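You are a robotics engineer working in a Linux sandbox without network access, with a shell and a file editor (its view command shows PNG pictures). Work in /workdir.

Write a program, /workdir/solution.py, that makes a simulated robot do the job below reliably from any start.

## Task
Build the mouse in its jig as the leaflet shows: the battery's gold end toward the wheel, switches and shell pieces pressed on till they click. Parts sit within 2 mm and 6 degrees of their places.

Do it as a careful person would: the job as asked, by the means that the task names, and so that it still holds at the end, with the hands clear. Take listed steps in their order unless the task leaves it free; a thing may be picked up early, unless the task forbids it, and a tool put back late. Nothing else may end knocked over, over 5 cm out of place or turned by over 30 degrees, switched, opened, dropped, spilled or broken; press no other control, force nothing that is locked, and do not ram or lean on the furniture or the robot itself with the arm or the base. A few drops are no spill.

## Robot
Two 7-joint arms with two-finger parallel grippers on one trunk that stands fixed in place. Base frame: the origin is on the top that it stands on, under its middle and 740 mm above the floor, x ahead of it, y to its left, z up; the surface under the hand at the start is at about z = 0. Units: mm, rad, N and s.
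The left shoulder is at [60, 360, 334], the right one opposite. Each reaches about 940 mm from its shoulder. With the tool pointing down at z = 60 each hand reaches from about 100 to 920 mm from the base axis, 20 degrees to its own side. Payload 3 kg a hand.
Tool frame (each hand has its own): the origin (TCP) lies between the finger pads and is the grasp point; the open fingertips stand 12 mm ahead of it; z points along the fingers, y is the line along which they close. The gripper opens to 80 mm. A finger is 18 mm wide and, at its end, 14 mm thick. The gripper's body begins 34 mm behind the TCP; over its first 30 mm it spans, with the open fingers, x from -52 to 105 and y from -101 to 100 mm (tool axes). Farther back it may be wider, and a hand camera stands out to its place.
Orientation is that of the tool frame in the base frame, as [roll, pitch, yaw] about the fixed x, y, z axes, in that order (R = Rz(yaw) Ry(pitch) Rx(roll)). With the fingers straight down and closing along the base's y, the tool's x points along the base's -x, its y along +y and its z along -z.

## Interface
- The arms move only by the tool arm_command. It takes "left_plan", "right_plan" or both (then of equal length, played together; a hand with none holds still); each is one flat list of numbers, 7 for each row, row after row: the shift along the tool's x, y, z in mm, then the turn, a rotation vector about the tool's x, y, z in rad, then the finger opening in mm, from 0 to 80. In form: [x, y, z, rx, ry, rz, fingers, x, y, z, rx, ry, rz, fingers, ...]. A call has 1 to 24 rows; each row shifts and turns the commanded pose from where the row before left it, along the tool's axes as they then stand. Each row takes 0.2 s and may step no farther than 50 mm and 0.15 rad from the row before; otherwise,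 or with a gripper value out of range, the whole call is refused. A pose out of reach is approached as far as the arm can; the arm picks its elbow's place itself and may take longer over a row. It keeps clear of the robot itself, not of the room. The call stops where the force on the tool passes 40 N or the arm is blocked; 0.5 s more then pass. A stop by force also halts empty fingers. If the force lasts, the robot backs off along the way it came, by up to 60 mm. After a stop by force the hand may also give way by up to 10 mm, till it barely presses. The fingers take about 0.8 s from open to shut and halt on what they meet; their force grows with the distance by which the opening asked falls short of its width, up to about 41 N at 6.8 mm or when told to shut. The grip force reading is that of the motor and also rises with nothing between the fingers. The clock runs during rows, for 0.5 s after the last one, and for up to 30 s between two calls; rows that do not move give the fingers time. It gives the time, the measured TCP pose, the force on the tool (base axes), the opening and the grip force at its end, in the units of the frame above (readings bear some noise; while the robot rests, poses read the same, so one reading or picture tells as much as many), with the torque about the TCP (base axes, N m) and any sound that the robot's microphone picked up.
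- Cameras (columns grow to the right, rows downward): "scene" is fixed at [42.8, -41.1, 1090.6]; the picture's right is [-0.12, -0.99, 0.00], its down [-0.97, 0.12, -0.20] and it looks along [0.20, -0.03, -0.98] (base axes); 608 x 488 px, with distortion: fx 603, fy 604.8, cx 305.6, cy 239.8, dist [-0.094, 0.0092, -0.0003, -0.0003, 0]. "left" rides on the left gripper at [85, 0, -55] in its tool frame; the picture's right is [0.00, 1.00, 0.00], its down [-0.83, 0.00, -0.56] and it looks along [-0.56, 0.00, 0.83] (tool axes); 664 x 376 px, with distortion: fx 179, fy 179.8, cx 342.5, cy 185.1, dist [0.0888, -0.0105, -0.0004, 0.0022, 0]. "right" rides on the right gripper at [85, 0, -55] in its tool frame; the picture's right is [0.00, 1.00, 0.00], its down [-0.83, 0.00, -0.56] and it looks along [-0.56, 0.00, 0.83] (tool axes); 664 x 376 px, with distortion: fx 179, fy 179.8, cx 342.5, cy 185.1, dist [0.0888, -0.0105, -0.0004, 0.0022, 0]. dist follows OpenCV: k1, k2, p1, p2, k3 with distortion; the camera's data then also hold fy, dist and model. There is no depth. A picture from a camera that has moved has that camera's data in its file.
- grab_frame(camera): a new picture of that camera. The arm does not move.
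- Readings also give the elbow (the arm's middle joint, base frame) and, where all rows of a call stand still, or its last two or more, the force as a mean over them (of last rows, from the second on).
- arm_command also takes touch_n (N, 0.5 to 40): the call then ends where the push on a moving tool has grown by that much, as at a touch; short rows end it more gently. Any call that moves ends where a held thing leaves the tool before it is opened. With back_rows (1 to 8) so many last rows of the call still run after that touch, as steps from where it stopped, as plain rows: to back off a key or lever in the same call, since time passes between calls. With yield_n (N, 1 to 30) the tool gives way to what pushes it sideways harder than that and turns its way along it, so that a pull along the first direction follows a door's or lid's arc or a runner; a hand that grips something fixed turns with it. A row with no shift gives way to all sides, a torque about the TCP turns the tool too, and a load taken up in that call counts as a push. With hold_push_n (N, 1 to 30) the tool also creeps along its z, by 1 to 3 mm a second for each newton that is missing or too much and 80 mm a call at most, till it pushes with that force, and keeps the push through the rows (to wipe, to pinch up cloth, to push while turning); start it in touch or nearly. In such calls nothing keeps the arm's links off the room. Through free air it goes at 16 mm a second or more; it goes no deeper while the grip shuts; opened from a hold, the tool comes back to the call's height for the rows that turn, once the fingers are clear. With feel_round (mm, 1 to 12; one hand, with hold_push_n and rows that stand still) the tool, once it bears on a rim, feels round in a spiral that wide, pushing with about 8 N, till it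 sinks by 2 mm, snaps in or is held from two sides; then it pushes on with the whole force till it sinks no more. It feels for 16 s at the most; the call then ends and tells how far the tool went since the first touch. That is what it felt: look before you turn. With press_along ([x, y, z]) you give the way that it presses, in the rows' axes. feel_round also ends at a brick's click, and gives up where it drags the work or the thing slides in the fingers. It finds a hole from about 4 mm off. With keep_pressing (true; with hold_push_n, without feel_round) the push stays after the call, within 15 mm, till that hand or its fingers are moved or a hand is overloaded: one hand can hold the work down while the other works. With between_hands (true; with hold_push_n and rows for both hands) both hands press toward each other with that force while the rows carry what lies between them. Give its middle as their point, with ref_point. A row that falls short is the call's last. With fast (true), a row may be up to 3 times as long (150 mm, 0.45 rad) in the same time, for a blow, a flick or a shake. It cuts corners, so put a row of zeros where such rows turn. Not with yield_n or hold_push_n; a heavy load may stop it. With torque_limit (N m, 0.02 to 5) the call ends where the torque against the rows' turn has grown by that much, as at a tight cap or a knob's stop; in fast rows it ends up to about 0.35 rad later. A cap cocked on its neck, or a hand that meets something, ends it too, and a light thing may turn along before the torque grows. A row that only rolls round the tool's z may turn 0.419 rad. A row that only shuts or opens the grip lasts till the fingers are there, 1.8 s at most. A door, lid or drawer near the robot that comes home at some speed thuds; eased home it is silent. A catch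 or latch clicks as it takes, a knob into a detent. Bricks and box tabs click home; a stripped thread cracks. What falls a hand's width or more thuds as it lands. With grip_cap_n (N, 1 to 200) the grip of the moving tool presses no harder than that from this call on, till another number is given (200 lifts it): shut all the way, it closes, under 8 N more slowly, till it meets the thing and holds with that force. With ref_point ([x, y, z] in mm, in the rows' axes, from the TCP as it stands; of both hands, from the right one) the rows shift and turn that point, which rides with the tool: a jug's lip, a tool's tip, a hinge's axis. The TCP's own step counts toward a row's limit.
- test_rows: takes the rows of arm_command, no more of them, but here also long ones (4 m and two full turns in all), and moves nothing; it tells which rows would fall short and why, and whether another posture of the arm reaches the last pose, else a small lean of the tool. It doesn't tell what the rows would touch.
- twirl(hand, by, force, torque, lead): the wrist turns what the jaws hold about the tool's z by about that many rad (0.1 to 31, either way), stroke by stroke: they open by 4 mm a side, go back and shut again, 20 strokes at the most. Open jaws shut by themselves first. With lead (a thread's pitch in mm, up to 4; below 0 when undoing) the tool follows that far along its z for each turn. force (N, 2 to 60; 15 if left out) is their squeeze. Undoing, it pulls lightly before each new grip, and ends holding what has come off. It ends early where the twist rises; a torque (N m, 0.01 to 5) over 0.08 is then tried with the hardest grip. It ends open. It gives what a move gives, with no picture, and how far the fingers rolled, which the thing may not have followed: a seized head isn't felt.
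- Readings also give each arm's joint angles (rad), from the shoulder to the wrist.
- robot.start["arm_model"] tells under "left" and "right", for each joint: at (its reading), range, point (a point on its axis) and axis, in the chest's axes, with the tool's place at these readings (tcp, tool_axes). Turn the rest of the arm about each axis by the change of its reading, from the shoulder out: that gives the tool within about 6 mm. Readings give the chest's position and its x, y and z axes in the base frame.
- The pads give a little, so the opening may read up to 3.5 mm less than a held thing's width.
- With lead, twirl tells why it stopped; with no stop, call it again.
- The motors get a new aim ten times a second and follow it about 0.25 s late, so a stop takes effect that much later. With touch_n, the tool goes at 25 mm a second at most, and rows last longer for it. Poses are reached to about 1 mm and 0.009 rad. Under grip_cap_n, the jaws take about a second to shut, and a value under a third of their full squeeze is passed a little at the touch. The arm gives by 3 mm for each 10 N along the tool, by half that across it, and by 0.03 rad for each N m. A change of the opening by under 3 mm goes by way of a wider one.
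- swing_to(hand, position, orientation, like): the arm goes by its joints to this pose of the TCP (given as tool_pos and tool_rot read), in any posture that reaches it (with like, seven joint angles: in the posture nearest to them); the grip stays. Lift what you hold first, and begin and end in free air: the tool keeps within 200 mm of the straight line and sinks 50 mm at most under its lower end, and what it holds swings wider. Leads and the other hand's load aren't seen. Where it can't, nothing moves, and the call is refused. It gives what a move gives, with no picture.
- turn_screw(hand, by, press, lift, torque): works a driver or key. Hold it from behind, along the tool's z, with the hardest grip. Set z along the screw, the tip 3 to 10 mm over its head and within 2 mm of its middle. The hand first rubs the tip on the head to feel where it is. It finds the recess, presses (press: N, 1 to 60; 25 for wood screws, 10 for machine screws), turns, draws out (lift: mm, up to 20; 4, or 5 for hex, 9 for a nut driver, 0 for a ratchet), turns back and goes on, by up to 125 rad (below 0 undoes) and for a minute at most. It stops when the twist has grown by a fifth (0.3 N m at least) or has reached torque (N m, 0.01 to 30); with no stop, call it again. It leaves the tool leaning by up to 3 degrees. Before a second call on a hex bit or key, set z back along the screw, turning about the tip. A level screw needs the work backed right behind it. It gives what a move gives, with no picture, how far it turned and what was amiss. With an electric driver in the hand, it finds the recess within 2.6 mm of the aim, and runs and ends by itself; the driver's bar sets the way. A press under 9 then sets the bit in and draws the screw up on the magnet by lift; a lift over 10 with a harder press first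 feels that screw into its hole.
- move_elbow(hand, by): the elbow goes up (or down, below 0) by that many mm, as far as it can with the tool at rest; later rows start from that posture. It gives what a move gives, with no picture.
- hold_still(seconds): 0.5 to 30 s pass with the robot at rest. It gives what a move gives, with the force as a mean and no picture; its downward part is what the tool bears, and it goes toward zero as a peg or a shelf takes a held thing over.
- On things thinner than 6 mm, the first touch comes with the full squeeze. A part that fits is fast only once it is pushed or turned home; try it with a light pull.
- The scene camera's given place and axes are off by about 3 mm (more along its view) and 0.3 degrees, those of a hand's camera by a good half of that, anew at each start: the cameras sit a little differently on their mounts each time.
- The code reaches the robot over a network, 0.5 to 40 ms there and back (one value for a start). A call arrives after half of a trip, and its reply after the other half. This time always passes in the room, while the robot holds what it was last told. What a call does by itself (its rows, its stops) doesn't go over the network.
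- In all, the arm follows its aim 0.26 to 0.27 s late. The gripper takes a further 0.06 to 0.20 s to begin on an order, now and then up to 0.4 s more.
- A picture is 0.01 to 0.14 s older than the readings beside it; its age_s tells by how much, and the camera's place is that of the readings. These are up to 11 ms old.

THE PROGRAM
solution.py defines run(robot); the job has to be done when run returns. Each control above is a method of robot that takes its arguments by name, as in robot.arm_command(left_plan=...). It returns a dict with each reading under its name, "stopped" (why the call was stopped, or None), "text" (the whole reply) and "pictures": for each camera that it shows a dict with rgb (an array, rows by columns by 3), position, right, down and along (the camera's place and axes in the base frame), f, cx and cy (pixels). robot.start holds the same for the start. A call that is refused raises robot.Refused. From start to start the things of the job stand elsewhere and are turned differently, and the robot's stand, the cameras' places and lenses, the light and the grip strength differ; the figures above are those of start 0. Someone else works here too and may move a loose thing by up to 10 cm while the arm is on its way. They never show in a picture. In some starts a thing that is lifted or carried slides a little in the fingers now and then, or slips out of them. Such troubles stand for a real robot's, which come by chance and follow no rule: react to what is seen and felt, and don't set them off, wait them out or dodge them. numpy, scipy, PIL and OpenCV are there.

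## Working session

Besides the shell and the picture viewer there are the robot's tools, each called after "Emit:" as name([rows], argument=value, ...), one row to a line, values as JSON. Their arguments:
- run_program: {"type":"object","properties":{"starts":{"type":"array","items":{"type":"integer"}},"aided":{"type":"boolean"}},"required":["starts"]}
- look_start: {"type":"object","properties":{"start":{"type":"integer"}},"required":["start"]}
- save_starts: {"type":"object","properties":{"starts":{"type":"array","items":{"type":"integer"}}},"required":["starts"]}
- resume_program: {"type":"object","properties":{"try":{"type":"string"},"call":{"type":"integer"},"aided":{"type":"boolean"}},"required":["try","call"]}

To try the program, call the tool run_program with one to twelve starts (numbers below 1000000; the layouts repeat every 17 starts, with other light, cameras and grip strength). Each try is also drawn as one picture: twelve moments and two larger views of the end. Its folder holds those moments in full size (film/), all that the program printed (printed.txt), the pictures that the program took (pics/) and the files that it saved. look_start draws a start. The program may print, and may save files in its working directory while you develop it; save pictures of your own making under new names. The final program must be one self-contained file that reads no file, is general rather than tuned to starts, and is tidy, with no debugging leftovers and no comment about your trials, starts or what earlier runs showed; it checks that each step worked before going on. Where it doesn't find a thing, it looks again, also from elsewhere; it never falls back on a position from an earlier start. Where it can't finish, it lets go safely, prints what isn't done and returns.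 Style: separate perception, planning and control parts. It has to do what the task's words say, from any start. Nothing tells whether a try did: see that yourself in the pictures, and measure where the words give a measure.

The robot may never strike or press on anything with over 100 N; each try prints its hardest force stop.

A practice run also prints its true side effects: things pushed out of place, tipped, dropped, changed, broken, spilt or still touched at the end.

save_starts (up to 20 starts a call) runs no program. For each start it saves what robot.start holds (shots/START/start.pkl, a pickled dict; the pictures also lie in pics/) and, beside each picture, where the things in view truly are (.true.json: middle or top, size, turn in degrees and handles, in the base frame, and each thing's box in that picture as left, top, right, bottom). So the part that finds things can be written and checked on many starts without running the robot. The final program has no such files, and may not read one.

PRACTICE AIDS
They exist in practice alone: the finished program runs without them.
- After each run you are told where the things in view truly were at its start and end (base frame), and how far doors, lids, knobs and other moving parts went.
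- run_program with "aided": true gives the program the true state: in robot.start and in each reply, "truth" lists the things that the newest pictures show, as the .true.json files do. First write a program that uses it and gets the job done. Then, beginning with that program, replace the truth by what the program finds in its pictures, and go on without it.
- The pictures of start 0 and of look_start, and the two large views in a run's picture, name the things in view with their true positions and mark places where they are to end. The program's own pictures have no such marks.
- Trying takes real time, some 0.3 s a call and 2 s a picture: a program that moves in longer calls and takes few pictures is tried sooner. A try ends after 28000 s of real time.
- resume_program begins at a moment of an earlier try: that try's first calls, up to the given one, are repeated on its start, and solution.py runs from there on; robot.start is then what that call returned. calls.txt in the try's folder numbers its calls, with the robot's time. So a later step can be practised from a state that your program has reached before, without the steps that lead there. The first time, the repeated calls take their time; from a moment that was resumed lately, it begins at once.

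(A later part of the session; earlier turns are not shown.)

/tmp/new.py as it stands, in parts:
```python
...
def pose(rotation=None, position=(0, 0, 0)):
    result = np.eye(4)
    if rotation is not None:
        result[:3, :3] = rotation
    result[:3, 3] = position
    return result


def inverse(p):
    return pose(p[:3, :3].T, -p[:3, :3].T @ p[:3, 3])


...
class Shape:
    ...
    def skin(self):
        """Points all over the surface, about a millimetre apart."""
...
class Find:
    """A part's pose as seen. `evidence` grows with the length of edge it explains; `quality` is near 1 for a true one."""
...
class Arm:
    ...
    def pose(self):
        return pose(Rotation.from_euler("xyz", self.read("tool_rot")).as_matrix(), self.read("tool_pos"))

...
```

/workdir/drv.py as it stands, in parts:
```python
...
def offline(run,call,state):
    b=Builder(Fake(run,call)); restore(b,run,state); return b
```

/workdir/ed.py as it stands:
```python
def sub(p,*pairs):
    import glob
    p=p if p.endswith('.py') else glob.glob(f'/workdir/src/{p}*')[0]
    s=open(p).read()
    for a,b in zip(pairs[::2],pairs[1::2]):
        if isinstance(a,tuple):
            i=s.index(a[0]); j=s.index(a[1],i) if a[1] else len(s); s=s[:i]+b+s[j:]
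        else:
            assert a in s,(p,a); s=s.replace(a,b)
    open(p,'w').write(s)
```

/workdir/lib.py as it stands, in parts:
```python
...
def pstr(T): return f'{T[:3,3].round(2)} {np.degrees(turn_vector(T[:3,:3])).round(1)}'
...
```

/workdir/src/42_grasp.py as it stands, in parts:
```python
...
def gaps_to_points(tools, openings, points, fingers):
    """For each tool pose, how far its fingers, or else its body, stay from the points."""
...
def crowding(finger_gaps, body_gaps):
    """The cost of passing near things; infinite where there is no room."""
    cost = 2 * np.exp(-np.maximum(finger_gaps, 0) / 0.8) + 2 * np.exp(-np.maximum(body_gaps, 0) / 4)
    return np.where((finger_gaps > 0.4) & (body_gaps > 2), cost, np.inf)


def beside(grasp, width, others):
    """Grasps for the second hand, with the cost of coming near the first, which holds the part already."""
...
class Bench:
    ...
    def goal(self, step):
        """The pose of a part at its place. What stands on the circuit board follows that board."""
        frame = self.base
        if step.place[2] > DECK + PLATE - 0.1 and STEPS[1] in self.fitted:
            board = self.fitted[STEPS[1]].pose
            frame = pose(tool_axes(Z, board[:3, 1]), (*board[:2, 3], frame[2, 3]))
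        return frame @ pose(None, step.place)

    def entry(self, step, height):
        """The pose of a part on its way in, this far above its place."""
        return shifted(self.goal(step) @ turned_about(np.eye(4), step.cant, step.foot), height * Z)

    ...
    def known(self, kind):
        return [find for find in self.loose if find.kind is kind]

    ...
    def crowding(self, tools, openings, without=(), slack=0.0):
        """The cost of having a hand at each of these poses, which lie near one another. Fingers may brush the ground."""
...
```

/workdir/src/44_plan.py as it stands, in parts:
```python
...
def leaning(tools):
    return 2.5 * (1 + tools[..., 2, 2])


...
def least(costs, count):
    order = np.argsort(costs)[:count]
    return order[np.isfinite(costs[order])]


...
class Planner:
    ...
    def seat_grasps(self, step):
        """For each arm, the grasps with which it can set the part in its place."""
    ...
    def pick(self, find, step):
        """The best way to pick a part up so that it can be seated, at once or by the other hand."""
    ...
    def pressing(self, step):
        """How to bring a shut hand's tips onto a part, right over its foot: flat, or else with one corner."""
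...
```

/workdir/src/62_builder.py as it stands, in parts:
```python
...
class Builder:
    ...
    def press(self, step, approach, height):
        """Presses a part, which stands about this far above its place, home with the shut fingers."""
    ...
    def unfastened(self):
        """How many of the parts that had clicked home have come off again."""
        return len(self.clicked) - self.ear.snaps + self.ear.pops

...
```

```bash
cd /workdir && cat > t24.py <<'EOF'
from drv import *
b=offline('038_start84',608,608); s=STEPS[11]; K=s.kind
f=b.bench.known(K)[0]; a=b.planner.pick(f,s); grasp=inverse(f.pose)@a.path[-1]; print(pstr(grasp))
S=b.planner.seat_grasps(s)[a.arm.other]; S=S[least(S.costs,130)]; T=beside(grasp,9,S)
for i in np.argsort(T.costs)[:40]:
    g=S.poses[i]; t=inverse(b.bench.base)@b.bench.entry(s,6.5)@g
    print(g[:3,3].round(),g[:3,2].round(2),g[:2,0].round(1),f'w{S.widths[i]:.0f} seat {S.costs[i]:.1f} take {T.costs[i]:.1f} gap {gaps_to_points(t[None],S.widths[i:i+1]-1.8,NOSE.shape.skin,True)[0]:.1f}')
EOF
python t24.py
```

```text
[15.23 13.07 -3.14] [-8.4 32.2  2.3]
[20. 32. 21.] [-0.46 -0.19 -0.87] [-0.8 -0.3] w56 seat 1.1 take 1.1 gap 1.8
[23. 33. 21.] [-0.24 -0.1  -0.97] [-0.9 -0.4] w56 seat 1.1 take 1.1 gap 1.6
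[21. 32. 23.] [ 0.  0. -1.] [-0.9 -0.4] w56 seat 1.1 take 1.2 gap 1.4
[23. 33. 21.] [-0.24 -0.1  -0.97] [0.9 0.4] w56 seat 1.2 take 1.2 gap 1.6
[20. 32. 21.] [-0.46 -0.19 -0.87] [0.8 0.3] w56 seat 1.2 take 1.3 gap 1.8
[21. 32. 23.] [ 0.  0. -1.] [0.9 0.4] w56 seat 1.2 take 1.3 gap 1.4
[16. 30. 24.] [-0.46 -0.19 -0.87] [-0.8 -0.3] w56 seat 1.3 take 1.3 gap 1.8
[25. 34. 19.] [-0.46 -0.19 -0.87] [-0.8 -0.3] w56 seat 1.4 take 1.4 gap 1.9
[16. 30. 24.] [-0.46 -0.19 -0.87] [0.8 0.3] w56 seat 1.4 take 1.5 gap 1.8
[25. 34. 19.] [-0.46 -0.19 -0.87] [0.8 0.3] w56 seat 1.6 take 1.6 gap 1.9
[20. 32. 20.] [-0.46 -0.19 -0.87] [-0.8 -0.3] w56 seat 1.1 take 1.7 gap 0.9
[24. 34. 17.] [-0.46 -0.19 -0.87] [-0.8 -0.3] w56 seat 1.3 take 1.7 gap 1.0
[22. 33. 20.] [-0.65 -0.27 -0.71] [-0.7 -0.3] w56 seat 1.5 take 1.7 gap 2.1
[19. 31. 24.] [-0.65 -0.27 -0.71] [-0.7 -0.3] w56 seat 1.7 take 1.8 gap 2.1
[19. 31. 24.] [ 0.24  0.1  -0.97] [-0.9 -0.4] w56 seat 1.5 take 1.9 gap 1.4
[20. 32. 20.] [-0.46 -0.19 -0.87] [0.8 0.3] w56 seat 1.3 take 1.9 gap 0.9
[24. 34. 17.] [-0.46 -0.19 -0.87] [0.8 0.3] w56 seat 1.6 take 1.9 gap 1.0
[19. 31. 24.] [ 0.24  0.1  -0.97] [0.9 0.4] w56 seat 1.6 take 1.9 gap 1.4
[15. 30. 23.] [-0.46 -0.19 -0.87] [-0.8 -0.3] w56 seat 1.3 take 2.1 gap 0.8
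[26. 34. 16.] [-0.65 -0.27 -0.71] [-0.7 -0.3] w56 seat 2.0 take 2.2 gap 2.1
[23. 33. 19.] [-0.24 -0.1  -0.97] [-0.9 -0.4] w56 seat 1.1 take 2.2 gap 0.9
[15. 30. 23.] [-0.46 -0.19 -0.87] [0.8 0.3] w56 seat 1.5 take 2.3 gap 0.8
[23. 33. 19.] [-0.24 -0.1  -0.97] [0.9 0.4] w56 seat 1.2 take 2.3 gap 0.9
[18. 31. 22.] [-0.24 -0.1  -0.97] [-0.9 -0.4] w56 seat 1.0 take 2.3 gap 0.6
[18. 31. 22.] [-0.24 -0.1  -0.97] [0.9 0.4] w56 seat 1.1 take 2.4 gap 0.6
[18. 31. 23.] [-0.65 -0.27 -0.71] [-0.7 -0.3] w56 seat 1.7 take 2.5 gap 1.3
[21. 32. 21.] [ 0.  0. -1.] [-0.9 -0.4] w56 seat 1.1 take 2.7 gap 0.9
[21. 32. 21.] [ 0.  0. -1.] [0.9 0.4] w56 seat 1.3 take 2.8 gap 0.9
[22. 32. 21.] [-0.49 -0.12 -0.87] [-0.8 -0.2] w55 seat 1.7 take 3.0 gap 3.5
[22. 32. 21.] [-0.49 -0.12 -0.87] [0.8 0.2] w55 seat 1.9 take 3.1 gap 3.5
[19. 32. 22.] [ 0.24  0.1  -0.97] [-0.9 -0.4] w56 seat 1.5 take 3.1 gap 1.0
[19. 32. 22.] [ 0.24  0.1  -0.97] [0.9 0.4] w56 seat 1.6 take 3.2 gap 1.0
[17. 31. 24.] [-0.49 -0.12 -0.87] [-0.8 -0.2] w55 seat 2.0 take 3.3 gap 3.5
[17. 31. 24.] [-0.49 -0.12 -0.87] [0.8 0.2] w55 seat 2.2 take 3.4 gap 3.5
[16. 30. 24.] [ 0.46  0.19 -0.87] [0.8 0.3] w56 seat 3.3 take 3.7 gap 1.4
[21. 33. 19.] [-0.65 -0.27 -0.71] [-0.7 -0.3] w56 seat 1.5 take 3.7 gap 1.3
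[25. 34. 15.] [-0.65 -0.27 -0.71] [-0.7 -0.3] w56 seat 1.9 take 4.1 gap 1.3
[17. 31. 23.] [ 0.46  0.19 -0.87] [0.8 0.3] w56 seat 3.3 take 4.4 gap 1.3
[20. 31. 24.] [-0.69 -0.17 -0.71] [-0.7 -0.2] w55 seat 3.1 take 4.7 gap 4.4
[16. 30. 24.] [ 0.46  0.19 -0.87] [-0.8 -0.3] w56 seat 5.0 take 5.3 gap 1.4
```

```bash
cd /workdir && cat > e.py <<'EOF'
from ed import sub
sub('15','''    down `berth` behind its place and goes in turned by `cant`.
''','''    down `berth` behind its place and goes in turned by `cant`, and the fingers keep a further `margin` from them.
''','''    cant: tuple = (0, 0, 0)
''','''    cant: tuple = (0, 0, 0)
    margin: float = 0.0
''','cant=(0.09, 0, 0.02))','cant=(0.09, 0, 0.02), margin=1.4)','cant=(0.09, 0, -0.02))','cant=(0.09, 0, -0.02), margin=1.4)')
sub('44','grasps.widths[number[free]] - SQUEEZE, alike)','grasps.widths[number[free]] - SQUEEZE, alike, -step.margin)',
'''        costs = leaning(tools) + sum(self.bench.crowding(tools, arm.width + wider, slack=1.2) for wider in (0, RELEASE + 1))
''','''        costs = self.bench.crowding(tools, arm.width, slack=1.2 - step.margin) + leaning(tools)
        costs += self.bench.crowding(tools, arm.width + RELEASE + 1, slack=1.2)
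''',
('''        under = np.flatnonzero((np.abs(local''','''def corner_presses'''),'''        under, near = (np.flatnonzero((np.abs(local[:, :2]) < size).all(1)) for size in ((8.1, 14), (10, 16)))
        if len(under):
            depth = local[under, 2].min()
            first = skin[under[local[under, 2] < depth + 0.4]]
            on_slope = local[near, 2].min() < depth - 0.3
            cost = 0.3 * np.linalg.norm((first.mean(0) - foot)[:2]) + 0.03 * np.linalg.norm(shift) + 1.5 * on_slope
            yield tool @ pose(None, Z * (depth - TIP)), cost


''','corners[corners[:, 2].argmin()]), 2.0','corners[corners[:, 2].argmin()]), 3.5')
sub('62','self.placed, self.clicked = set(), set()','self.placed = set()',
'''        if self.ear.snaps > snaps:
            self.clicked.add(step)
''','',
'arm, tool, snaps = approach.arm, approach.path[-1], self.ear.snaps','arm, tool = approach.arm, approach.path[-1]',
('    def unfastened','    def fit('),'''    def unfastened(self):
        """How many of the parts that are in and should click have not done so, or have come off again."""
        return sum(step.clicks for step in self.placed) - self.ear.snaps + self.ear.pops

    def refasten(self, spare=0):
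        """Presses the fitted parts, the slender ones first, till all that have come off have clicked again."""
        for step in sorted(reversed(self.bench.fitted), key=lambda step: step.kind not in (NOSE, KEY)):
            for _ in range(4):
                pops, approach = self.ear.pops, step.clicks and self.unfastened() > spare and self.planner.pressing(step)
                if approach:
                    self.press(step, approach, 0)
                if self.ear.pops == pops:
                    break

    def is_home(self, step, offset, angle, pressed):
        """Whether a part sits well. Once something has popped off, a missing click may be another part's."""
        if not step.clicks:
            return offset < 1.7 and angle < 0.1
        return offset < 3 if self.unfastened() <= 0 else pressed and self.ear.pops and offset < 1.2

''',
'(step in self.clicked and offset < 3 if step.clicks else offset < 1.7 and angle < 0.1)','self.is_home(step, offset, angle, pressed)',
'''            self.refasten()
            self.press''','''            self.refasten(spare=step.clicks)
            self.press''',
'''        self.clicked.discard(step)
''','')
EOF
cat > t25.py <<'EOF'
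from drv import *
for run in ('038_start84','038_start83'):
  import glob
  n=max(int(f.split('_')[-1][:-4]) for f in glob.glob(f'runs/{run}/state_*'))
  b=offline(run,n,n); b.bench.loose=[]
  for last in (2,3,8,9,10,11,12):
    b.bench.fitted={s:Find(s.kind,b.bench.goal(s)) for s in STEPS[:last]}; o=f'{last}:'
    for i in dict.fromkeys([last]+[j for j in (8,9) if j<last]):
        a=b.planner.pressing(STEPS[i]); T=a and inverse(b.bench.base)@a.path[-1]
        o+=f'  {i} '+(f'{T[:3,3].round(1)} y{T[:2,1].round(1)} z{T[2,2]:.1f} c{a.cost:.1f}' if a else '-')
    print(o)
EOF
python t25.py; python e.py; python t25.py; python t24.py | head -24
```

```text
2:  2 [-18.1  37.   32.2] y[-0.  1.] z-1.0 c0.6
3:  3 [18.1 37.  32.2] y[-0.  1.] z-1.0 c0.5
8:  8 [ 0.  24.  49.5] y[ 1. -0.] z-1.0 c0.7
9:  9 [ 0.  56.9 37.4] y[ 1. -0.] z-1.0 c0.5  8 [ 0.  22.5 49.7] y[ 1. -0.] z-1.0 c0.9
10:  10 [-26.9  25.   45.7] y[0. 1.] z-1.0 c0.9  8 [ 0.  22.5 49.7] y[ 1. -0.] z-1.0 c0.9  9 [ 0.  56.9 37.4] y[ 1. -0.] z-1.0 c0.6
11:  11 [33.  21.9 45.6] y[ 1. -0.] z-1.0 c0.8  8 [10.5 23.9 49.5] y[ 1. -0.] z-1.0 c1.1  9 [10.5 56.8 37.4] y[ 1. -0.] z-1.0 c1.1
12:  12 [ 0.  -5.  51.9] y[ 1. -0.] z-1.0 c0.5  8 [-9.5 18.9 55.7] y[-0.8  0.5] z-0.9 c2.4  9 [ 0.8 58.  43.9] y[0.5 0.8] z-0.9 c2.5
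2:  2 [-18.1  37.   32.2] y[ 0. -1.] z-1.0 c0.6
3:  3 [18.1 37.  32.2] y[ 0. -1.] z-1.0 c0.7
8:  8 [-1.5 24.  49.5] y[ 1. -0.] z-1.0 c0.8
9:  9 [-0.  56.9 37.4] y[ 1. -0.] z-1.0 c0.6  8 [-0.  22.5 49.7] y[ 1. -0.] z-1.0 c1.0
10:  10 [-33.   20.4  45.6] y[ 1. -0.] z-1.0 c0.8  8 [-0.  22.5 49.7] y[ 1. -0.] z-1.0 c1.0  9 [-0.  56.9 37.4] y[ 1. -0.] z-1.0 c0.7
11:  11 [27.  26.5 45.7] y[-0. -1.] z-1.0 c1.0  8 [10.5 24.  49.5] y[ 1. -0.] z-1.0 c1.3  9 [10.5 56.9 37.4] y[ 1. -0.] z-1.0 c1.2
12:  12 [ 0.  -5.  51.9] y[ 1. -0.] z-1.0 c0.7  8 [ 9.  18.9 55.7] y[0.8 0.5] z-0.9 c2.3  9 [ 5.2 56.2 43.9] y[0.8 0.4] z-0.9 c2.5
2:  2 [-18.1  37.   32.2] y[-0.  1.] z-1.0 c0.6
3:  3 [18.1 37.  32.2] y[-0.  1.] z-1.0 c0.5
8:  8 [ 0.  24.  49.6] y[ 1. -0.] z-1.0 c0.6
9:  9 [-1.4 61.4 38.8] y[0. 1.] z-1.0 c1.1  8 [ 0.  24.  49.6] y[ 1. -0.] z-1.0 c0.8
10:  10 [-26.9  25.   45.7] y[0. 1.] z-1.0 c2.4  8 [ 0.  24.  49.6] y[ 1. -0.] z-1.0 c0.8  9 [-1.4 61.4 38.8] y[0. 1.] z-1.0 c1.2
11:  11 [33.  21.9 45.6] y[ 1. -0.] z-1.0 c2.3  8 [10.5 23.9 49.6] y[ 1. -0.] z-1.0 c0.9  9 [ 6.1 61.4 39.1] y[0. 1.] z-1.0 c1.7
12:  12 [ 0.  -5.  51.9] y[ 1. -0.] z-1.0 c0.5  8 [-9.5 18.9 55.7] y[-0.8  0.5] z-0.9 c3.9  9 [ 0.8 58.  43.9] y[0.5 0.8] z-0.9 c4.0
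2:  2 [-18.1  37.   32.2] y[ 0. -1.] z-1.0 c0.6
3:  3 [18.1 37.  32.2] y[ 0. -1.] z-1.0 c0.7
8:  8 [-1.5 24.  49.6] y[ 1. -0.] z-1.0 c0.7
9:  9 [ 1.5 61.4 38.8] y[-0. -1.] z-1.0 c1.2  8 [-1.5 24.  49.6] y[ 1. -0.] z-1.0 c0.9
10:  10 [-33.   20.4  45.6] y[ 1. -0.] z-1.0 c2.3  8 [-1.5 24.  49.6] y[ 1. -0.] z-1.0 c0.9  9 [ 1.5 61.4 38.8] y[-0. -1.] z-1.0 c1.3
11:  11 [27.  26.5 45.7] y[-0. -1.] z-1.0 c2.5  8 [10.5 24.  49.6] y[ 1. -0.] z-1.0 c1.1  9 [ 6.  61.4 38.8] y[-0. -1.] z-1.0 c1.5
12:  12 [ 0.  -5.  51.9] y[ 1. -0.] z-1.0 c0.7  8 [ 9.  18.9 55.7] y[0.8 0.5] z-0.9 c3.8  9 [ 5.2 56.2 43.9] y[0.8 0.4] z-0.9 c4.0
[15.23 13.07 -3.14] [-8.4 32.2  2.3]
[20. 32. 21.] [-0.46 -0.19 -0.87] [-0.8 -0.3] w56 seat 1.3 take 1.4 gap 1.8
[23. 33. 21.] [-0.24 -0.1  -0.97] [-0.9 -0.4] w56 seat 1.4 take 1.5 gap 1.6
[20. 32. 21.] [-0.46 -0.19 -0.87] [0.8 0.3] w56 seat 1.5 take 1.6 gap 1.8
[23. 33. 21.] [-0.24 -0.1  -0.97] [0.9 0.4] w56 seat 1.5 take 1.6 gap 1.6
[16. 30. 24.] [-0.46 -0.19 -0.87] [-0.8 -0.3] w56 seat 1.6 take 1.6 gap 1.8
[25. 34. 19.] [-0.46 -0.19 -0.87] [-0.8 -0.3] w56 seat 1.6 take 1.7 gap 1.9
[21. 32. 23.] [ 0.  0. -1.] [-0.9 -0.4] w56 seat 1.6 take 1.7 gap 1.4
[16. 30. 24.] [-0.46 -0.19 -0.87] [0.8 0.3] w56 seat 1.7 take 1.8 gap 1.8
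[21. 32. 23.] [ 0.  0. -1.] [0.9 0.4] w56 seat 1.7 take 1.8 gap 1.4
[25. 34. 19.] [-0.46 -0.19 -0.87] [0.8 0.3] w56 seat 1.8 take 1.9 gap 1.9
[22. 33. 20.] [-0.65 -0.27 -0.71] [-0.7 -0.3] w56 seat 1.8 take 2.0 gap 2.1
[19. 31. 24.] [-0.65 -0.27 -0.71] [-0.7 -0.3] w56 seat 2.0 take 2.0 gap 2.1
[26. 34. 16.] [-0.65 -0.27 -0.71] [-0.7 -0.3] w56 seat 2.2 take 2.4 gap 2.1
[24. 34. 17.] [-0.46 -0.19 -0.87] [-0.8 -0.3] w56 seat 2.1 take 2.5 gap 1.0
[19. 31. 24.] [ 0.24  0.1  -0.97] [-0.9 -0.4] w56 seat 2.1 take 2.5 gap 1.4
[19. 31. 24.] [ 0.24  0.1  -0.97] [0.9 0.4] w56 seat 2.2 take 2.6 gap 1.4
[20. 32. 20.] [-0.46 -0.19 -0.87] [-0.8 -0.3] w56 seat 2.0 take 2.6 gap 0.9
[24. 34. 17.] [-0.46 -0.19 -0.87] [0.8 0.3] w56 seat 2.4 take 2.7 gap 1.0
[20. 32. 20.] [-0.46 -0.19 -0.87] [0.8 0.3] w56 seat 2.2 take 2.9 gap 0.9
[15. 30. 23.] [-0.46 -0.19 -0.87] [-0.8 -0.3] w56 seat 2.2 take 3.0 gap 0.8
[22. 32. 21.] [-0.49 -0.12 -0.87] [-0.8 -0.2] w55 seat 1.9 take 3.1 gap 3.5
[15. 30. 23.] [-0.46 -0.19 -0.87] [0.8 0.3] w56 seat 2.4 take 3.2 gap 0.8
[18. 31. 23.] [-0.65 -0.27 -0.71] [-0.7 -0.3] w56 seat 2.5 take 3.2 gap 1.3
```

```bash
cd /workdir && sed -i 's/((8.1, 14), (10, 16))/((8.1, 13.1), (10, 15))/' src/44_plan.py && sed -i 's/margin=1.4/margin=1.6/' src/15_parts.py && python t25.py | head -7; python t24.py | head -20 | cut -d']' -f4; grep -n -B9 '^!!' runs/038_start108/out.txt | cut -c1-170
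```

```text
2:  2 [-18.1  37.   32.2] y[-0.  1.] z-1.0 c0.6
3:  3 [18.1 37.  32.2] y[-0.  1.] z-1.0 c0.5
8:  8 [ 0.  24.  49.6] y[ 1. -0.] z-1.0 c0.6
9:  9 [ 0.  55.4 39.1] y[ 1. -0.] z-1.0 c1.2  8 [ 0.  24.  49.6] y[ 1. -0.] z-1.0 c0.8
10:  10 [-26.9  25.   45.6] y[0. 1.] z-1.0 c2.3  8 [ 0.  24.  49.6] y[ 1. -0.] z-1.0 c0.8  9 [ 0.  55.4 39.1] y[ 1. -0.] z-1.0 c1.4
11:  11 [31.5 20.4 45.9] y[ 1. -0.] z-1.0 c2.2  8 [10.5 23.9 49.6] y[ 1. -0.] z-1.0 c1.1  9 [10.5 55.3 39.1] y[ 1. -0.] z-1.0 c1.8
12:  12 [ 0.  -5.  51.9] y[ 1. -0.] z-1.0 c0.5  8 [-9.5 18.9 55.7] y[-0.8  0.5] z-0.9 c3.9  9 [ 0.8 58.  43.9] y[0.5 0.8] z-0.9 c4.0

 w56 seat 1.4 take 1.5 gap 1.8
 w56 seat 1.6 take 1.6 gap 1.6
 w56 seat 1.6 take 1.7 gap 1.8
 w56 seat 1.7 take 1.7 gap 1.8
 w56 seat 1.7 take 1.7 gap 1.6
 w56 seat 1.7 take 1.8 gap 1.9
 w56 seat 1.8 take 1.9 gap 1.8
 w56 seat 1.8 take 1.9 gap 1.4
 w56 seat 1.9 take 1.9 gap 1.9
 w56 seat 1.9 take 2.0 gap 1.4
 w56 seat 1.8 take 2.0 gap 2.1
 w56 seat 2.0 take 2.1 gap 2.1
 w56 seat 2.2 take 2.4 gap 2.1
 w56 seat 2.3 take 2.7 gap 1.4
 w56 seat 2.4 take 2.8 gap 1.4
 w55 seat 1.9 take 3.2 gap 3.5
 w55 seat 2.1 take 3.4 gap 3.5
 w55 seat 2.2 take 3.5 gap 3.5
 w56 seat 2.7 take 3.5 gap 1.3
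82-  held 1 [ 0.03 -0.05  0.03] [ 0.  -0.1  0. ] 10 0.45 9.8
83-  hover 299 left [ 1.1  -1.88 14.2 ] [ -83.3 -144.3  -11. ]
84-  held 1 [-0.16 -0.09 -0.14] [-0.  -0.4 -0. ] 15 0.68 9.8
85-   poke [ 0.13 -0.06  3.71] 2 0 9.8
86-   poke [0.34 0.23 3.31] 2 0 9.8
87-   poke [-1.17 -0.37  4.31] 2 0 9.8
88-   poke [0.59 0.53 2.92] 2 0 9.8
89-  base 317 [ 0.03 -0.5  -0.03] [ 0.  -0.   1.5] 1.57 placed [ 1.38 -0.67  1.52] [11.9 13.8  0.1] 1.17 true [-0.4 -0.   0.3] yaw 15.0 tilt 22
90-  base 322 [ 0.09 -0.43 -0.03] [ 0.  -0.   1.5] 1.44 placed [ 1.07 -1.09  1.56] [ 7.2 21.2 -0. ] 1.29 true [ 0.  -0.2  0.3] yaw 15.0 tilt 22
91:!! 322 it does not sit in its place 
--
159-   still weight 1.14 [0.11 0.06 0.02] [ 1.   0.  -0.1]
160-589 right button  [2026s cpu 265s]
161-  again 0.81 0.43 cost 3.6
162-  grasp right [-0.09 -0.06 -0.67] [0.1 0.1 0. ] width 9.3 of 10.0 [ 0.5 -0.7  0.2] 0
163-  held 3 [-0.78  0.01  0.02] [ 1.1 -0.6 -0.1] 78 0.84 9.3
164-  REFUSED 612 swing_to right [399.77  58.77 145.42]
165-  held 2 [ 0.13  0.05 -0.36] [-0.6 -0.9 -0.3] 95 0.81 9.3
166-  REFUSED 620 swing_to left [385.73  81.1  149.16]
167-  grasp left [-0.03  0.6   0.44] [-0.1 -0.1  0.1] width 54.3 of 56.0 [ 1.7 -1.4 -0.3] 0
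168:!! 628 it slipped out of the fingers 
169-628 right button  [2101s cpu 270s]
170-  examined 636 [371.  52.  25.] 1032 2 False ('right button', array([369.4,  51.4,  20.1]), 0.74)
171-  again 0.79 0.66 cost 3.7
172-  grasp right [-0.02  0.57  0.67] [-0.1 -0.  -0.2] width 0.3 of 10.0 [0.5 0.1 0.8] 0
173:!! 646 the fingers missed it 
--
189-   still battery 0.9 [-0.54  0.1   0.04] [ 0.   0.  -0.4]
190-   still weight 1.16 [-0.37 -0.14 -0.02] [-0.2 -0.   0. ]
191-   still weight 1.36 [-0.05  0.03 -0.05] [-0.1 -0.   0. ]
192-732 palm cover  [2296s cpu 287s]
193-  again 0.94 0.22 cost 3.8
194-  grasp right [ 0.16 -0.2  -0.1 ] [ 0.1  0.1 -0.2] width 55.3 of 55.5 [-0.1 -0.2 -0.5] 0
195-  held 3 [-0.4  -0.19 -0.57] [-0.  -0.4  0.4] 217 1.0 55.2
196-  hover 757 right [ 0.06 -6.37 23.03] [119.1 119.9 -15.4]
197-  held 1 [1.15 0.11 1.07] [ 0.3 -6.7  0.1] 149 0.6 54.2
198:!! 758 it slid in the fingers 
199-759 palm cover  [2360s cpu 290s]
200-  held 3 [ 2.53 -0.12  3.55] [ 1.3 -2.   0.4] 194 0.89 54.2
201-  hover 779 right [-0.13 -8.13 27.71] [119.1 121.  -12.1]
202-  held 1 [0.85 0.16 1.06] [ 0.1 -8.5  0.4] 72 0.34 52.8
203:!! 780 it slid in the fingers 
204-781 palm cover  [2407s cpu 292s]
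205-  held 3 [ 3.07 -0.14  3.2 ] [ 0.1 -3.9 -0.2] 165 0.73 52.8
206-  hover 797 right [ -0.01 -11.14  32.53] [121.3 122.9  -8. ]
207-  held 1 [1.33 0.35 1.99] [-1.1  0.9 -0.1] 220 0.87 52.8
208:!! 798 it slid in the fingers 
```

```bash
cd /workdir && cat src/26_survey.py src/24_fit.py
```

```text
SHADE = 0.25
TABLE_EDGE = -55.0


def find_jig(picture):
    """The rough pose of the dark oval base on the brown board, or None."""
    grid = flat_grid((400, 0, -BOARD_LOW[2]), 450, 700, 0.5)
    rgb, seen = picture.sample(grid)
    tone = tones(cv2.GaussianBlur(rgb, (0, 0), 1)) - picture.cast
    dark, brown = (resemblance(tone, colour) * seen for colour in (DARK, BROWN))
    best = 0, None, None
    for heading in np.arange(0, np.pi, np.pi / 36):
        radius = np.linalg.norm(flat_grid(0, 90, 90, 0.5) @ turn(Z * heading) / (29, 57, 1), axis=2)
        inside, ring = np.float32(radius < 1), np.float32(np.abs(radius - 1.3) < 0.2)
        score = cv2.filter2D(dark, -1, inside / inside.sum()) * cv2.filter2D(brown, -1, ring / ring.sum()) ** 2
        if score.max() > best[0]:
            best = score.max(), grid.reshape(-1, 3)[score.argmax()], heading
    score, middle, heading = best
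    if score < 0.55:
        return None
    jigs = [pose(turn(Z * (heading + flip + more)), middle) for flip in (0, np.pi) for more in np.arange(-20, 21) / 100]
    points, votes = grid[::2, ::2, :], ((brown - 0.3) * seen)[::2, ::2]
    return max(jigs, key=lambda jig: votes[box_distance(apply(inverse(jig), points - Z), BOARD_LOW, BOARD_HIGH) < 0].sum())


def running_median(image, seen, length=25, step=6):
    """The median of what is seen over a long stretch of each row."""
    coarse, hidden = image[:, step // 2::step], ~seen[:, step // 2::step, None]
    coarse = np.where(hidden, np.float32(hidden.cumsum(1) % 2 * 18 - 9), coarse)
    return np.repeat(ndimage.median_filter(coarse, (1, length, 1), mode="mirror"), step, 1)


def oddness(tone, ground, seen):
    """How much the tones stand out from those of the ground; soft shadows and the ground's own edges count for little."""
    lowest, highest = cv2.erode(ground, disc(2)), cv2.dilate(ground, disc(2))
    change = tone - np.clip(tone, lowest, highest)
    change *= seen[..., None] & (np.abs(change) < 5)
    light, tint = change[..., 0], np.linalg.norm(change[..., 1:], axis=-1)
    sharp = np.sqrt(cv2.GaussianBlur(np.square(light - cv2.GaussianBlur(light, (0, 0), 2.5)), (0, 0), 1.2))
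    even = cv2.dilate((highest - lowest)[..., 0], disc(2)) < 0.3
    return np.maximum(np.hypot(light - np.clip(light, -SHADE, 0), 2.5 * tint), np.minimum(3.5 * sharp, 0.25) * even)


def disc(radius):
    return cv2.getStructuringElement(cv2.MORPH_ELLIPSE, (2 * radius + 1,) * 2)


def crosses_boxes(start, ends, boxes):
    """Whether the straight ways from one point to many pass through any of the boxes."""
    shares = (boxes - start) / (ends - start + 1e-9)[..., None, None, :]
    return (np.maximum(shares.min(-2).max(-1), 0) < np.minimum(shares.max(-2).min(-1), 1)).any(-1)


def usual_weight(kind):
    """How much such a part usually stands out, summed over its area."""
    return 1.2 * kind.shape.radius ** 1.7


def has_colours(picture, place, kind):
    view = View(picture, place, 13)
    return np.max([view.resemblance(colour) for colour in kind.colours], 0).sum() / view.scale ** 2 > 0.35 * usual_weight(kind)


def merit(find):
    return find.evidence * (1 - 0.4 / find.quality) if find else 0


@dataclass(eq=False)
class Spot:
    """A patch that stands out from the ground: its points on the map, their tones, and how much each stands out."""
    camera: np.ndarray
    points: np.ndarray
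    tones: np.ndarray
    weights: np.ndarray

    @property
    def weight(self):
        return self.weights.sum()

    def distance(self, point):
        return min(np.linalg.norm(self.points - point, axis=1).min(), np.linalg.norm(self.points.mean(0) - point))

    def share_of(self, kind):
        return self.weights * np.maximum(np.max([resemblance(self.tones, c) for c in kind.colours], 0), 0.6 * (kind is WEIGHT))

    def promise(self, kind):
        """From 0 to 1: whether enough of the patch, and not far too much, has the colours of such a part."""
        usual = usual_weight(kind)
        return min(self.share_of(kind).sum() / usual, 1) * min(6 * usual / self.weight, 1) ** 0.3

    def place(self, kind, level):
        """Where on the ground such a part would lie."""
        weights = self.share_of(kind) + 1e-6
        some = self.points[::1 + len(self.points) // 200]
        near = np.linalg.norm(some[:, None] - self.points, axis=2) < 1.5 * kind.shape.radius
        middle = np.average(self.points, 0, weights * near[(near @ weights).argmax()])
        middle += (self.camera - middle) * (level + 0.4 * kind.shape.radius - middle[2]) / (self.camera[2] - middle[2])
        return np.r_[middle[:2], level]


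class GroundMap:
    """A picture laid flat at the board's height, a millimetre to the pixel, with what stands out in it."""

    def __init__(self, picture, bench):
        self.bench, self.camera = bench, picture.pose[:3, 3]
        half = 6 * int(0.24 * self.camera[2])
        self.frame = bench.jig @ pose(None, (apply(inverse(bench.jig), self.camera) - half) * (1, 1, 0))
        self.grid = apply(self.frame, np.dstack([*np.meshgrid(*[np.arange(2 * half)] * 2), np.zeros((2 * half,) * 2)]))
        rgb, seen = picture.sample(self.grid)
        coarse = self.grid[3::6, 3::6]
        rays = coarse[:, :, None] + (self.camera - coarse)[:, :, None] * np.linspace(-0.06, 0.9, 13)[:, None]
        hidden = (bench.room.distance(rays) < 5).any(2) | (coarse[..., 0] < TABLE_EDGE)
        for opening, at in picture.hands.values():
            boxes = hand_boxes(opening)[:-CAMERA_BOXES] + np.array([(-2,), (2,)])
            hidden |= crosses_boxes(apply(inverse(at), self.camera), apply(inverse(at), coarse), boxes)
        seen &= cv2.resize(np.float32(hidden), seen.shape) < 0.3
        self.tone = tones(cv2.GaussianBlur(rgb, (0, 0), 0.7)) - picture.cast
        bare = seen & ~self.covered(bench.things(), 0)
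        grounds = running_median(self.tone, bare), running_median(self.tone.swapaxes(0, 1), bare.T).swapaxes(0, 1)
        self.oddness = np.minimum(*(oddness(self.tone, ground, seen) for ground in grounds))
        self.seen = seen & (unit(self.camera - self.grid)[..., 2] > 0.57)

    def pixels(self, points):
        flat = self.camera + (points - self.camera) * (self.camera[2] - self.frame[2, 3]) / (self.camera[2] - points[..., 2:])
        return tuple(np.clip(np.round(apply(inverse(self.frame), flat)[..., 1::-1]), 0, len(self.grid) - 1).astype(int).T)

    def covered(self, things, margin):
        mask = np.zeros(self.grid.shape[:2], np.uint8)
        for shape, at in things:
            mask[self.pixels(apply(at, shape.skin))] = 1
        return cv2.dilate(mask, disc(1 + margin)) > 0

    def shows(self, points, margin=10):
        return cv2.erode(np.uint8(self.seen), disc(margin))[self.pixels(points)] > 0

    def spots(self):
        """The patches that none of the known things explains."""
        oddness = self.oddness * (self.seen & ~self.covered(self.bench.things(), 3))
        mask = cv2.morphologyEx(np.uint8(oddness > 0.16), cv2.MORPH_OPEN, np.ones((2, 2)))
        labels, found = ndimage.label(cv2.dilate(mask, disc(2)))[0] * mask, []
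        for pixels in ndimage.value_indices(labels, ignore_value=0).values():
            points = self.grid[pixels]
            at_corner = (np.abs(apply(inverse(self.bench.jig), points.mean(0)) - (BOARD_LOW, BOARD_HIGH)).min(0) < 20).all()
            found.append(Spot(self.camera, points, self.tone[pixels], np.minimum(oddness[pixels] - 0.12, 0.6) / (1 + 9 * at_corner)))
        return [spot for spot in found if spot.weight > 7]

    def spot_at(self, place):
        """The strongest spot close to a place, or None."""
        middle = self.grid[self.pixels(place)]
        near = [spot for spot in self.spots() if spot.distance(middle) < 25]
        return max(near, key=lambda spot: spot.weight, default=None)

    def accounts_for(self, find, spot):
        """Whether the part, lying as found, would make the spot or a fair share of it."""
        made = spot.weights @ self.covered([(find.kind.shape, find.pose)], 2)[self.pixels(spot.points)]
        return made > 0.3 * min(spot.weight, usual_weight(find.kind))

    def identify(self, spot, pictures, kinds, sought, any_way):
        """The part that best explains a spot in pictures from several sides, or None. The sought kind may be fainter."""
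        finds = []
        for kind in (kind for kind in kinds if spot.promise(kind) > (0.1 if any_way else 0.04)):
            reach = 8 + 0.5 * kind.shape.radius
            around = spot.place(kind, self.frame[2, 3]) + lattice(reach, reach, reach, 0)
            for level in np.unique(self.bench.level(around).round(1))[:1 if any_way else 2]:
                finds.append(find_lying(kind, pictures, spot.place(kind, level), reach, self.bench.scenery(), any_way))
        finds = [find for find in finds if find.quality > 0.4 and self.accounts_for(find, spot) and self.bench.is_possible(find)]
        finds = [find for find in finds if find.quality > 0.7 or merit(find) > (3 if find.kind is sought else 10)]
        return max(finds, key=lambda find: merit(find) * (1.3 if find.kind is sought else 1), default=None)


class Hunt:
    """The state of one search over the table: what has been seen and which places have been examined."""

    def __init__(self, bench, start, half_width, reach):
        self.bench, self.start = bench, start
        points = apply(bench.jig, flat_grid((0, -50, 0), half_width, 280, 0.05).reshape(-1, 3))
        points[:, 2] = bench.level(points)
        points = points[np.linalg.norm(points - start, axis=1) < reach]
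        self.unseen = points[(points[:, 0] > -10) & (bench.room.distance(points + 5 * Z) > 5)]
        self.maps, self.examined = [], []

    def add(self, ground, target):
        self.maps.append(ground)
        self.unseen = self.unseen[~ground.shows(self.unseen)]
        self.give_up(target)

    def give_up(self, target):
        self.unseen = self.unseen[np.linalg.norm(self.unseen - target, axis=1) > 50]

    def next_target(self):
        """Where a picture would show most of what is unseen, preferably near the start; None when all is seen."""
        if len(self.unseen) < 5:
            return None
        gain = cKDTree(self.unseen).query_ball_point(self.unseen, 110, return_length=True)
        return self.unseen[(gain / (80 + np.linalg.norm(self.unseen - self.start, axis=1))).argmax()]

    def best_lead(self, kinds):
        """How promising (0 to 2) the best spot not yet examined is for these kinds, and its place."""
        leads = [(min(spot.weight / 60, 1) + max(map(spot.promise, kinds)), spot) for ground in self.maps for spot in ground.spots()
                 if all(spot.distance(ground.grid[ground.pixels(place)]) > 10 for place in self.examined)]
        if not leads:
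            return 0, None
        value, spot = max(leads, key=lambda lead: lead[0] + 1e-5 * lead[1].weight)
        kind = max(KINDS, key=lambda kind: spot.promise(kind) * kind.shape.radius)
        return value, spot.place(kind, self.bench.level(spot.points.mean(0))) + 0.4 * kind.shape.radius * Z
def sphere_points(count):
    z = np.linspace(1, -1, 2 * count + 1)[1::2]
    angles = np.arange(count) * np.pi * (3 - np.sqrt(5))
    return np.c_[np.sqrt(1 - z * z) * np.cos(angles), np.sqrt(1 - z * z) * np.sin(angles), z]


ASPECTS = sphere_points(260)
EDGE_DIRECTIONS = 16
CHANCE = 0.08
GLOW = 0.5


@functools.cache
def template(shape, aspect, count=72):
    """Points spread over the edges that show from one side, the edges' directions there, and their length."""
    side = ASPECTS[aspect]
    lens = Lens(shape.centre + 115 * side, shape.centre, 1.2 * shape.radius + 2, 3.0, np.cross(side, Z + 0.01))
    outline = lens.outline(shape, np.eye(4))
    total = np.cumsum(outline.lengths * np.where(outline.crease, 0.4, 1))
    chosen = np.searchsorted(total, (np.arange(count) + 0.5) * total[-1] / count)
    tangents = unit(np.diff(shape.vertices[outline.ends[chosen]], axis=1)[:, 0])
    sense = ((tangents @ lens.pose[:3, :2])[:, ::-1] * (1, -1) * outline.across[chosen]).sum(1)
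    return outline.points[chosen], tangents * np.where(sense < 0, -1, 1)[:, None], total[-1]


def edge_maps(view, kind, slack):
    """For each outward direction, how well an edge of the part would suit each pixel."""
    angles = np.arange(EDGE_DIRECTIONS) * 2 * np.pi / EDGE_DIRECTIONS
    likeness, (gx, gy), maps = view.likeness(kind), view.gradient, []
    disc = cv2.getStructuringElement(cv2.MORPH_ELLIPSE, (2 * max(1, round(slack * view.scale)) + 1,) * 2)
    for c, s in zip(np.cos(angles).tolist(), np.sin(angles).tolist()):
        strength, parallel = edge_measures(gx, gy, c, s)
        inside = cv2.warpAffine(likeness, np.array([(1, 0, c * view.inset), (0, 1, s * view.inset)]), likeness.shape)
        merit = cv2.blur(cv2.dilate(strength * parallel * inside, disc), (3, 3))
        maps.append(np.where(view.blind, 2 * CHANCE, merit))
    return np.array(maps, np.float32)


def search(kind, views, poses, shifts, slack, keep):
    """The few best among all the poses, each tried with all the shifts."""
    shape, poses = kind.shape, np.asarray(poses)
    centres = poses[:, :3, :3] @ shape.centre + poses[:, :3, 3]
    scores = np.zeros((len(poses), len(shifts)), np.float32)
    for view in views:
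        offsets = np.round(view.project(centres.mean(0) + shifts) - view.project(centres.mean(0))).astype(np.int32)
        border = int(np.abs(offsets).max()) + 1
        maps = np.pad(edge_maps(view, kind, slack), ((0, 0), (border, border), (border, border)), constant_values=CHANCE)
        size = maps.shape[1]
        aspects = (np.einsum("ni,nij->nj", view.pose[:3, 3] - centres, poses[:, :3, :3]) @ ASPECTS.T).argmax(1)
        for aspect in np.unique(aspects):
            points, tangents, length = template(shape, aspect)
            group = np.flatnonzero(aspects == aspect)
            pixels, further = (view.project(apply_each(poses[group], p)) for p in (points, points + 0.1 * tangents))
            outward = np.arctan2(*np.moveaxis((further - pixels) * (-1, 1), -1, 0))
            layers = np.round(outward * EDGE_DIRECTIONS / (2 * np.pi)).astype(int) % EDGE_DIRECTIONS
            places = (np.clip(np.round(pixels), 0, view.size - 1).astype(int) + border) @ (1, size) + layers * size ** 2
            for i, place in zip(group, places):
                scores[i] += length * (maps.take(place[:, None] + offsets @ (1, size)).mean(0) - 2 * CHANCE)
    found = []
    for i in np.argsort(-scores.max(1))[:12 * keep]:
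        at = shifted(poses[i], shifts[scores[i].argmax()])
        if len(found) < keep and not any(mismatch(kind, at, other) < 2.5 * slack for other in found):
            found.append(at)
    return found


def twin_nearest(kind, at, target):
    """Of the poses that look like `at`, the one nearest to the target."""
    twins = at @ np.array(kind.symmetries)
    at = twins[np.einsum("nij,ij->n", twins[:, :3, :3], target[:3, :3]).argmax()]
    if kind.round_about is not None:
        at = at @ pose(turn(kind.round_about * turn_vector(at[:3, :3].T @ target[:3, :3])))
    return at


def mismatch(kind, a, b):
    """How far apart the part's farthest points are in two poses."""
    vertices = kind.shape.vertices
    return np.linalg.norm(apply(twin_nearest(kind, a, b), vertices) - apply(b, vertices), axis=1).max()


LOOSE = np.array([5, 5, 5, 0.3, 0.3, 0.3])
TIGHT = LOOSE / 25
RESTING = LOOSE * (1, 1, 0.04, 0.01, 0.01, 1)


def refine(shape, views, at, reaches=(1.5, 1.0, 0.7, 0.5, 0.5), leeway=LOOSE, expected=None):
    """Moves the pose till the shape's edges lie on those in the views; `leeway` ties it to the expected pose."""
    expected = at if expected is None else expected
    for reach in reaches:
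        centre = apply(at, shape.centre)
        stiffness = np.diag(0.05 / np.square(leeway))
        pull = stiffness @ np.r_[apply(expected, shape.centre) - centre, difference(expected, at)[1]]
        for view in views:
            outline = view.outline(shape, at)
            if not len(outline.points):
                continue
            misses, weights = view.match(outline, reach)
            weights = weights / (1 + (misses / (0.4 * reach)) ** 2) * min(view.sharpness / 2, 1) ** 2
            points = apply(at, outline.points)
            local = apply(inverse(view.pose), points)
            normals = np.c_[outline.across, -(outline.across * local[:, :2]).sum(1) / local[:, 2]]
            normals = normals * (view.focal / view.scale / local[:, 2:]) @ view.pose[:3, :3].T
            jacobian = np.c_[normals, np.cross(points - centre, normals)]
            stiffness += jacobian.T @ (jacobian * weights[:, None])
            pull += jacobian.T @ (weights * misses)
        step = np.linalg.solve(stiffness, pull)
        at = shifted(turned_about(at, step[3:], centre), step[:3])
    return at


@dataclass(eq=False)
class Find:
    """A part's pose as seen. `evidence` grows with the length of edge it explains; `quality` is near 1 for a true one."""
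    kind: Kind
    pose: np.ndarray
    evidence: float = 0.0
    quality: float = 0.0
    sure: bool = False
    steady: bool = False
    misses: int = 0

    @property
    def centre(self):
        return apply(self.pose, self.kind.shape.centre)

    @property
    def marks(self):
        return apply(self.pose, thinned(self.kind.shape.skin, self.kind.shape.radius / 1.5))


def drift(a, b, camera):
    """How far apart two finds of one part look to a camera."""
    rays = [unit(apply(find.pose, find.kind.shape.vertices) - camera[:3, 3]) for find in (a, b)]
    return np.linalg.norm(rays[0] - rays[1], axis=1).mean() * np.linalg.norm(a.centre - camera[:3, 3])


def judge(kind, views, at):
    evidence = length = 0
    for view in views:
        outline = view.outline(kind.shape, at)
        if not len(outline.points):
            continue
        likeness = view.likeness(kind)
        strength, parallel = view.edge_strength(outline, np.array([-0.25, 0, 0.25]))
        inside = lookup(likeness, outline.pixels - outline.across * view.inset)
        weights = outline.lengths * np.where(outline.crease, 0.4, 1) * lookup(view.seen, outline.pixels)
        evidence += weights @ ((strength * parallel).max(1) * inside - CHANCE)
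        colours = np.r_[kind.shape.colours, -1][outline.faces]
        for colour in np.unique(kind.shape.colours):
            body = cv2.erode(np.float32(colours == colour), np.ones((5, 5))) * view.seen
            evidence -= 0.1 * (1 - kind.mirrors) ** 2 * (body * (1 - view.resemblance(colour))).sum() / view.scale ** 2
        length += weights.sum()
    return Find(kind, at, evidence / len(views), evidence / (length + 10) / kind.clarity)


def best_fit(kind, views, guesses, leeway=LOOSE, expected=None):
    finds = [judge(kind, views, refine(kind.shape, views, at, (1.6, 1.0, 0.7), leeway)) for at in guesses]
    finds = sorted(finds, key=lambda find: -find.evidence)[:2]
    finds = [judge(kind, views, refine(kind.shape, views, find.pose, (1.0, 0.7, 0.5, 0.5), leeway, expected))
             for find in finds]
    return max(finds, key=lambda find: find.evidence)


def views_of(pictures, centre, radius, holder=None, things=()):
    """Views of a point, given in the base frame or in the holder's tool frame, with what hides it."""
    views = []
    for picture in pictures:
        frame = picture.hands[holder][1] if holder else np.eye(4)
        view = View(picture, centre, radius, frame, GLOW if holder else 0)
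        for shape, at in [*((hand_shape(opening), at) for opening, at in picture.hands.values()), *things]:
            view.hide_behind(shape, inverse(frame) @ at)
        views.append(view)
    return views


def lattice(step, *reaches):
    """Points within an ellipsoid round the origin."""
    axes = [np.arange(-int(reach / step), int(reach / step) + 1) * step for reach in reaches]
    points = np.stack(np.meshgrid(*axes), -1).reshape(-1, 3)
    return points[np.linalg.norm(points / np.maximum(reaches, 1e-6), axis=1) < 1.05]


def distinct_ups(kind, ups):
    """Leaves out the directions that the part's symmetry makes alike."""
    kept = []
    for up in ups:
        if kind.round_about is not None:
            along = up @ kind.round_about
            up = along * kind.round_about + np.sqrt(max(1 - along ** 2, 0)) * (X if kind.round_about[2] else Z)
        if all((np.array(kind.symmetries)[:, :3, :3] @ up @ other).max() < 0.99 for other in kept):
            kept.append(up)
    return kept


def lying(kind, up, heading, ground):
    """The pose in which the part rests over a point on the ground, with its direction `up` pointing up."""
    rotation = turn(Z * heading) @ tool_axes(up, Y if abs(up[1]) < 0.9 else X).T
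    lowest = (kind.shape.vertices @ up).min()
    return pose(rotation, ground - rotation @ kind.shape.centre * (1, 1, 0) - lowest * Z)


def find_lying(kind, pictures, ground, reach, things, any_way=False):
    """The part's pose near a point on the ground: at rest there, or else leaning in any way."""
    views = views_of(pictures, ground + Z * 0.45 * kind.shape.radius, 1.25 * kind.shape.radius + reach, things=things)
    slack = max(0.6, kind.shape.radius / 25)
    ups = distinct_ups(kind, ASPECTS if any_way else kind.rests + kind.shape.rests)
    poses = [lying(kind, up, heading, ground) for up in ups for heading in np.arange(0, 2 * np.pi, np.pi / 20)]
    shifts = lattice(1.6 * slack, reach, reach, 0)
    if any_way:
        shifts = lattice(2 * slack, reach, reach, 9)
        shifts = shifts[shifts[:, 2] > -3]
    return best_fit(kind, views, search(kind, views, poses, shifts, slack, 14 if any_way else 6),
                    LOOSE if any_way else LOOSE * (1, 1, 0.1, 0.3, 0.3, 1))


def find_near(kind, pictures, expected, things, holder=None, reach=(4, 4, 4), sway=(0.2, 0.2, 0.2), leeway=LOOSE,
              fine=False):
    """The part's pose near the expected one, in the base frame or in the holder's tool frame."""
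    centre = apply(expected, kind.shape.centre)
    views = views_of(pictures, centre, 1.15 * kind.shape.radius + max(reach), holder, things)
    slack, twist_step = (0.7, 0.015) if fine else (max(0.6, kind.shape.radius / 30), 0.1)
    poses = [turned_about(expected, twist, centre) for twist in lattice(twist_step, *sway)]
    guesses = search(kind, views, poses, lattice(1.6 * slack, *reach), slack, 4)
    find = best_fit(kind, views, [expected] + guesses, leeway, expected)
    find.pose = twin_nearest(kind, find.pose, expected)
    return find
```

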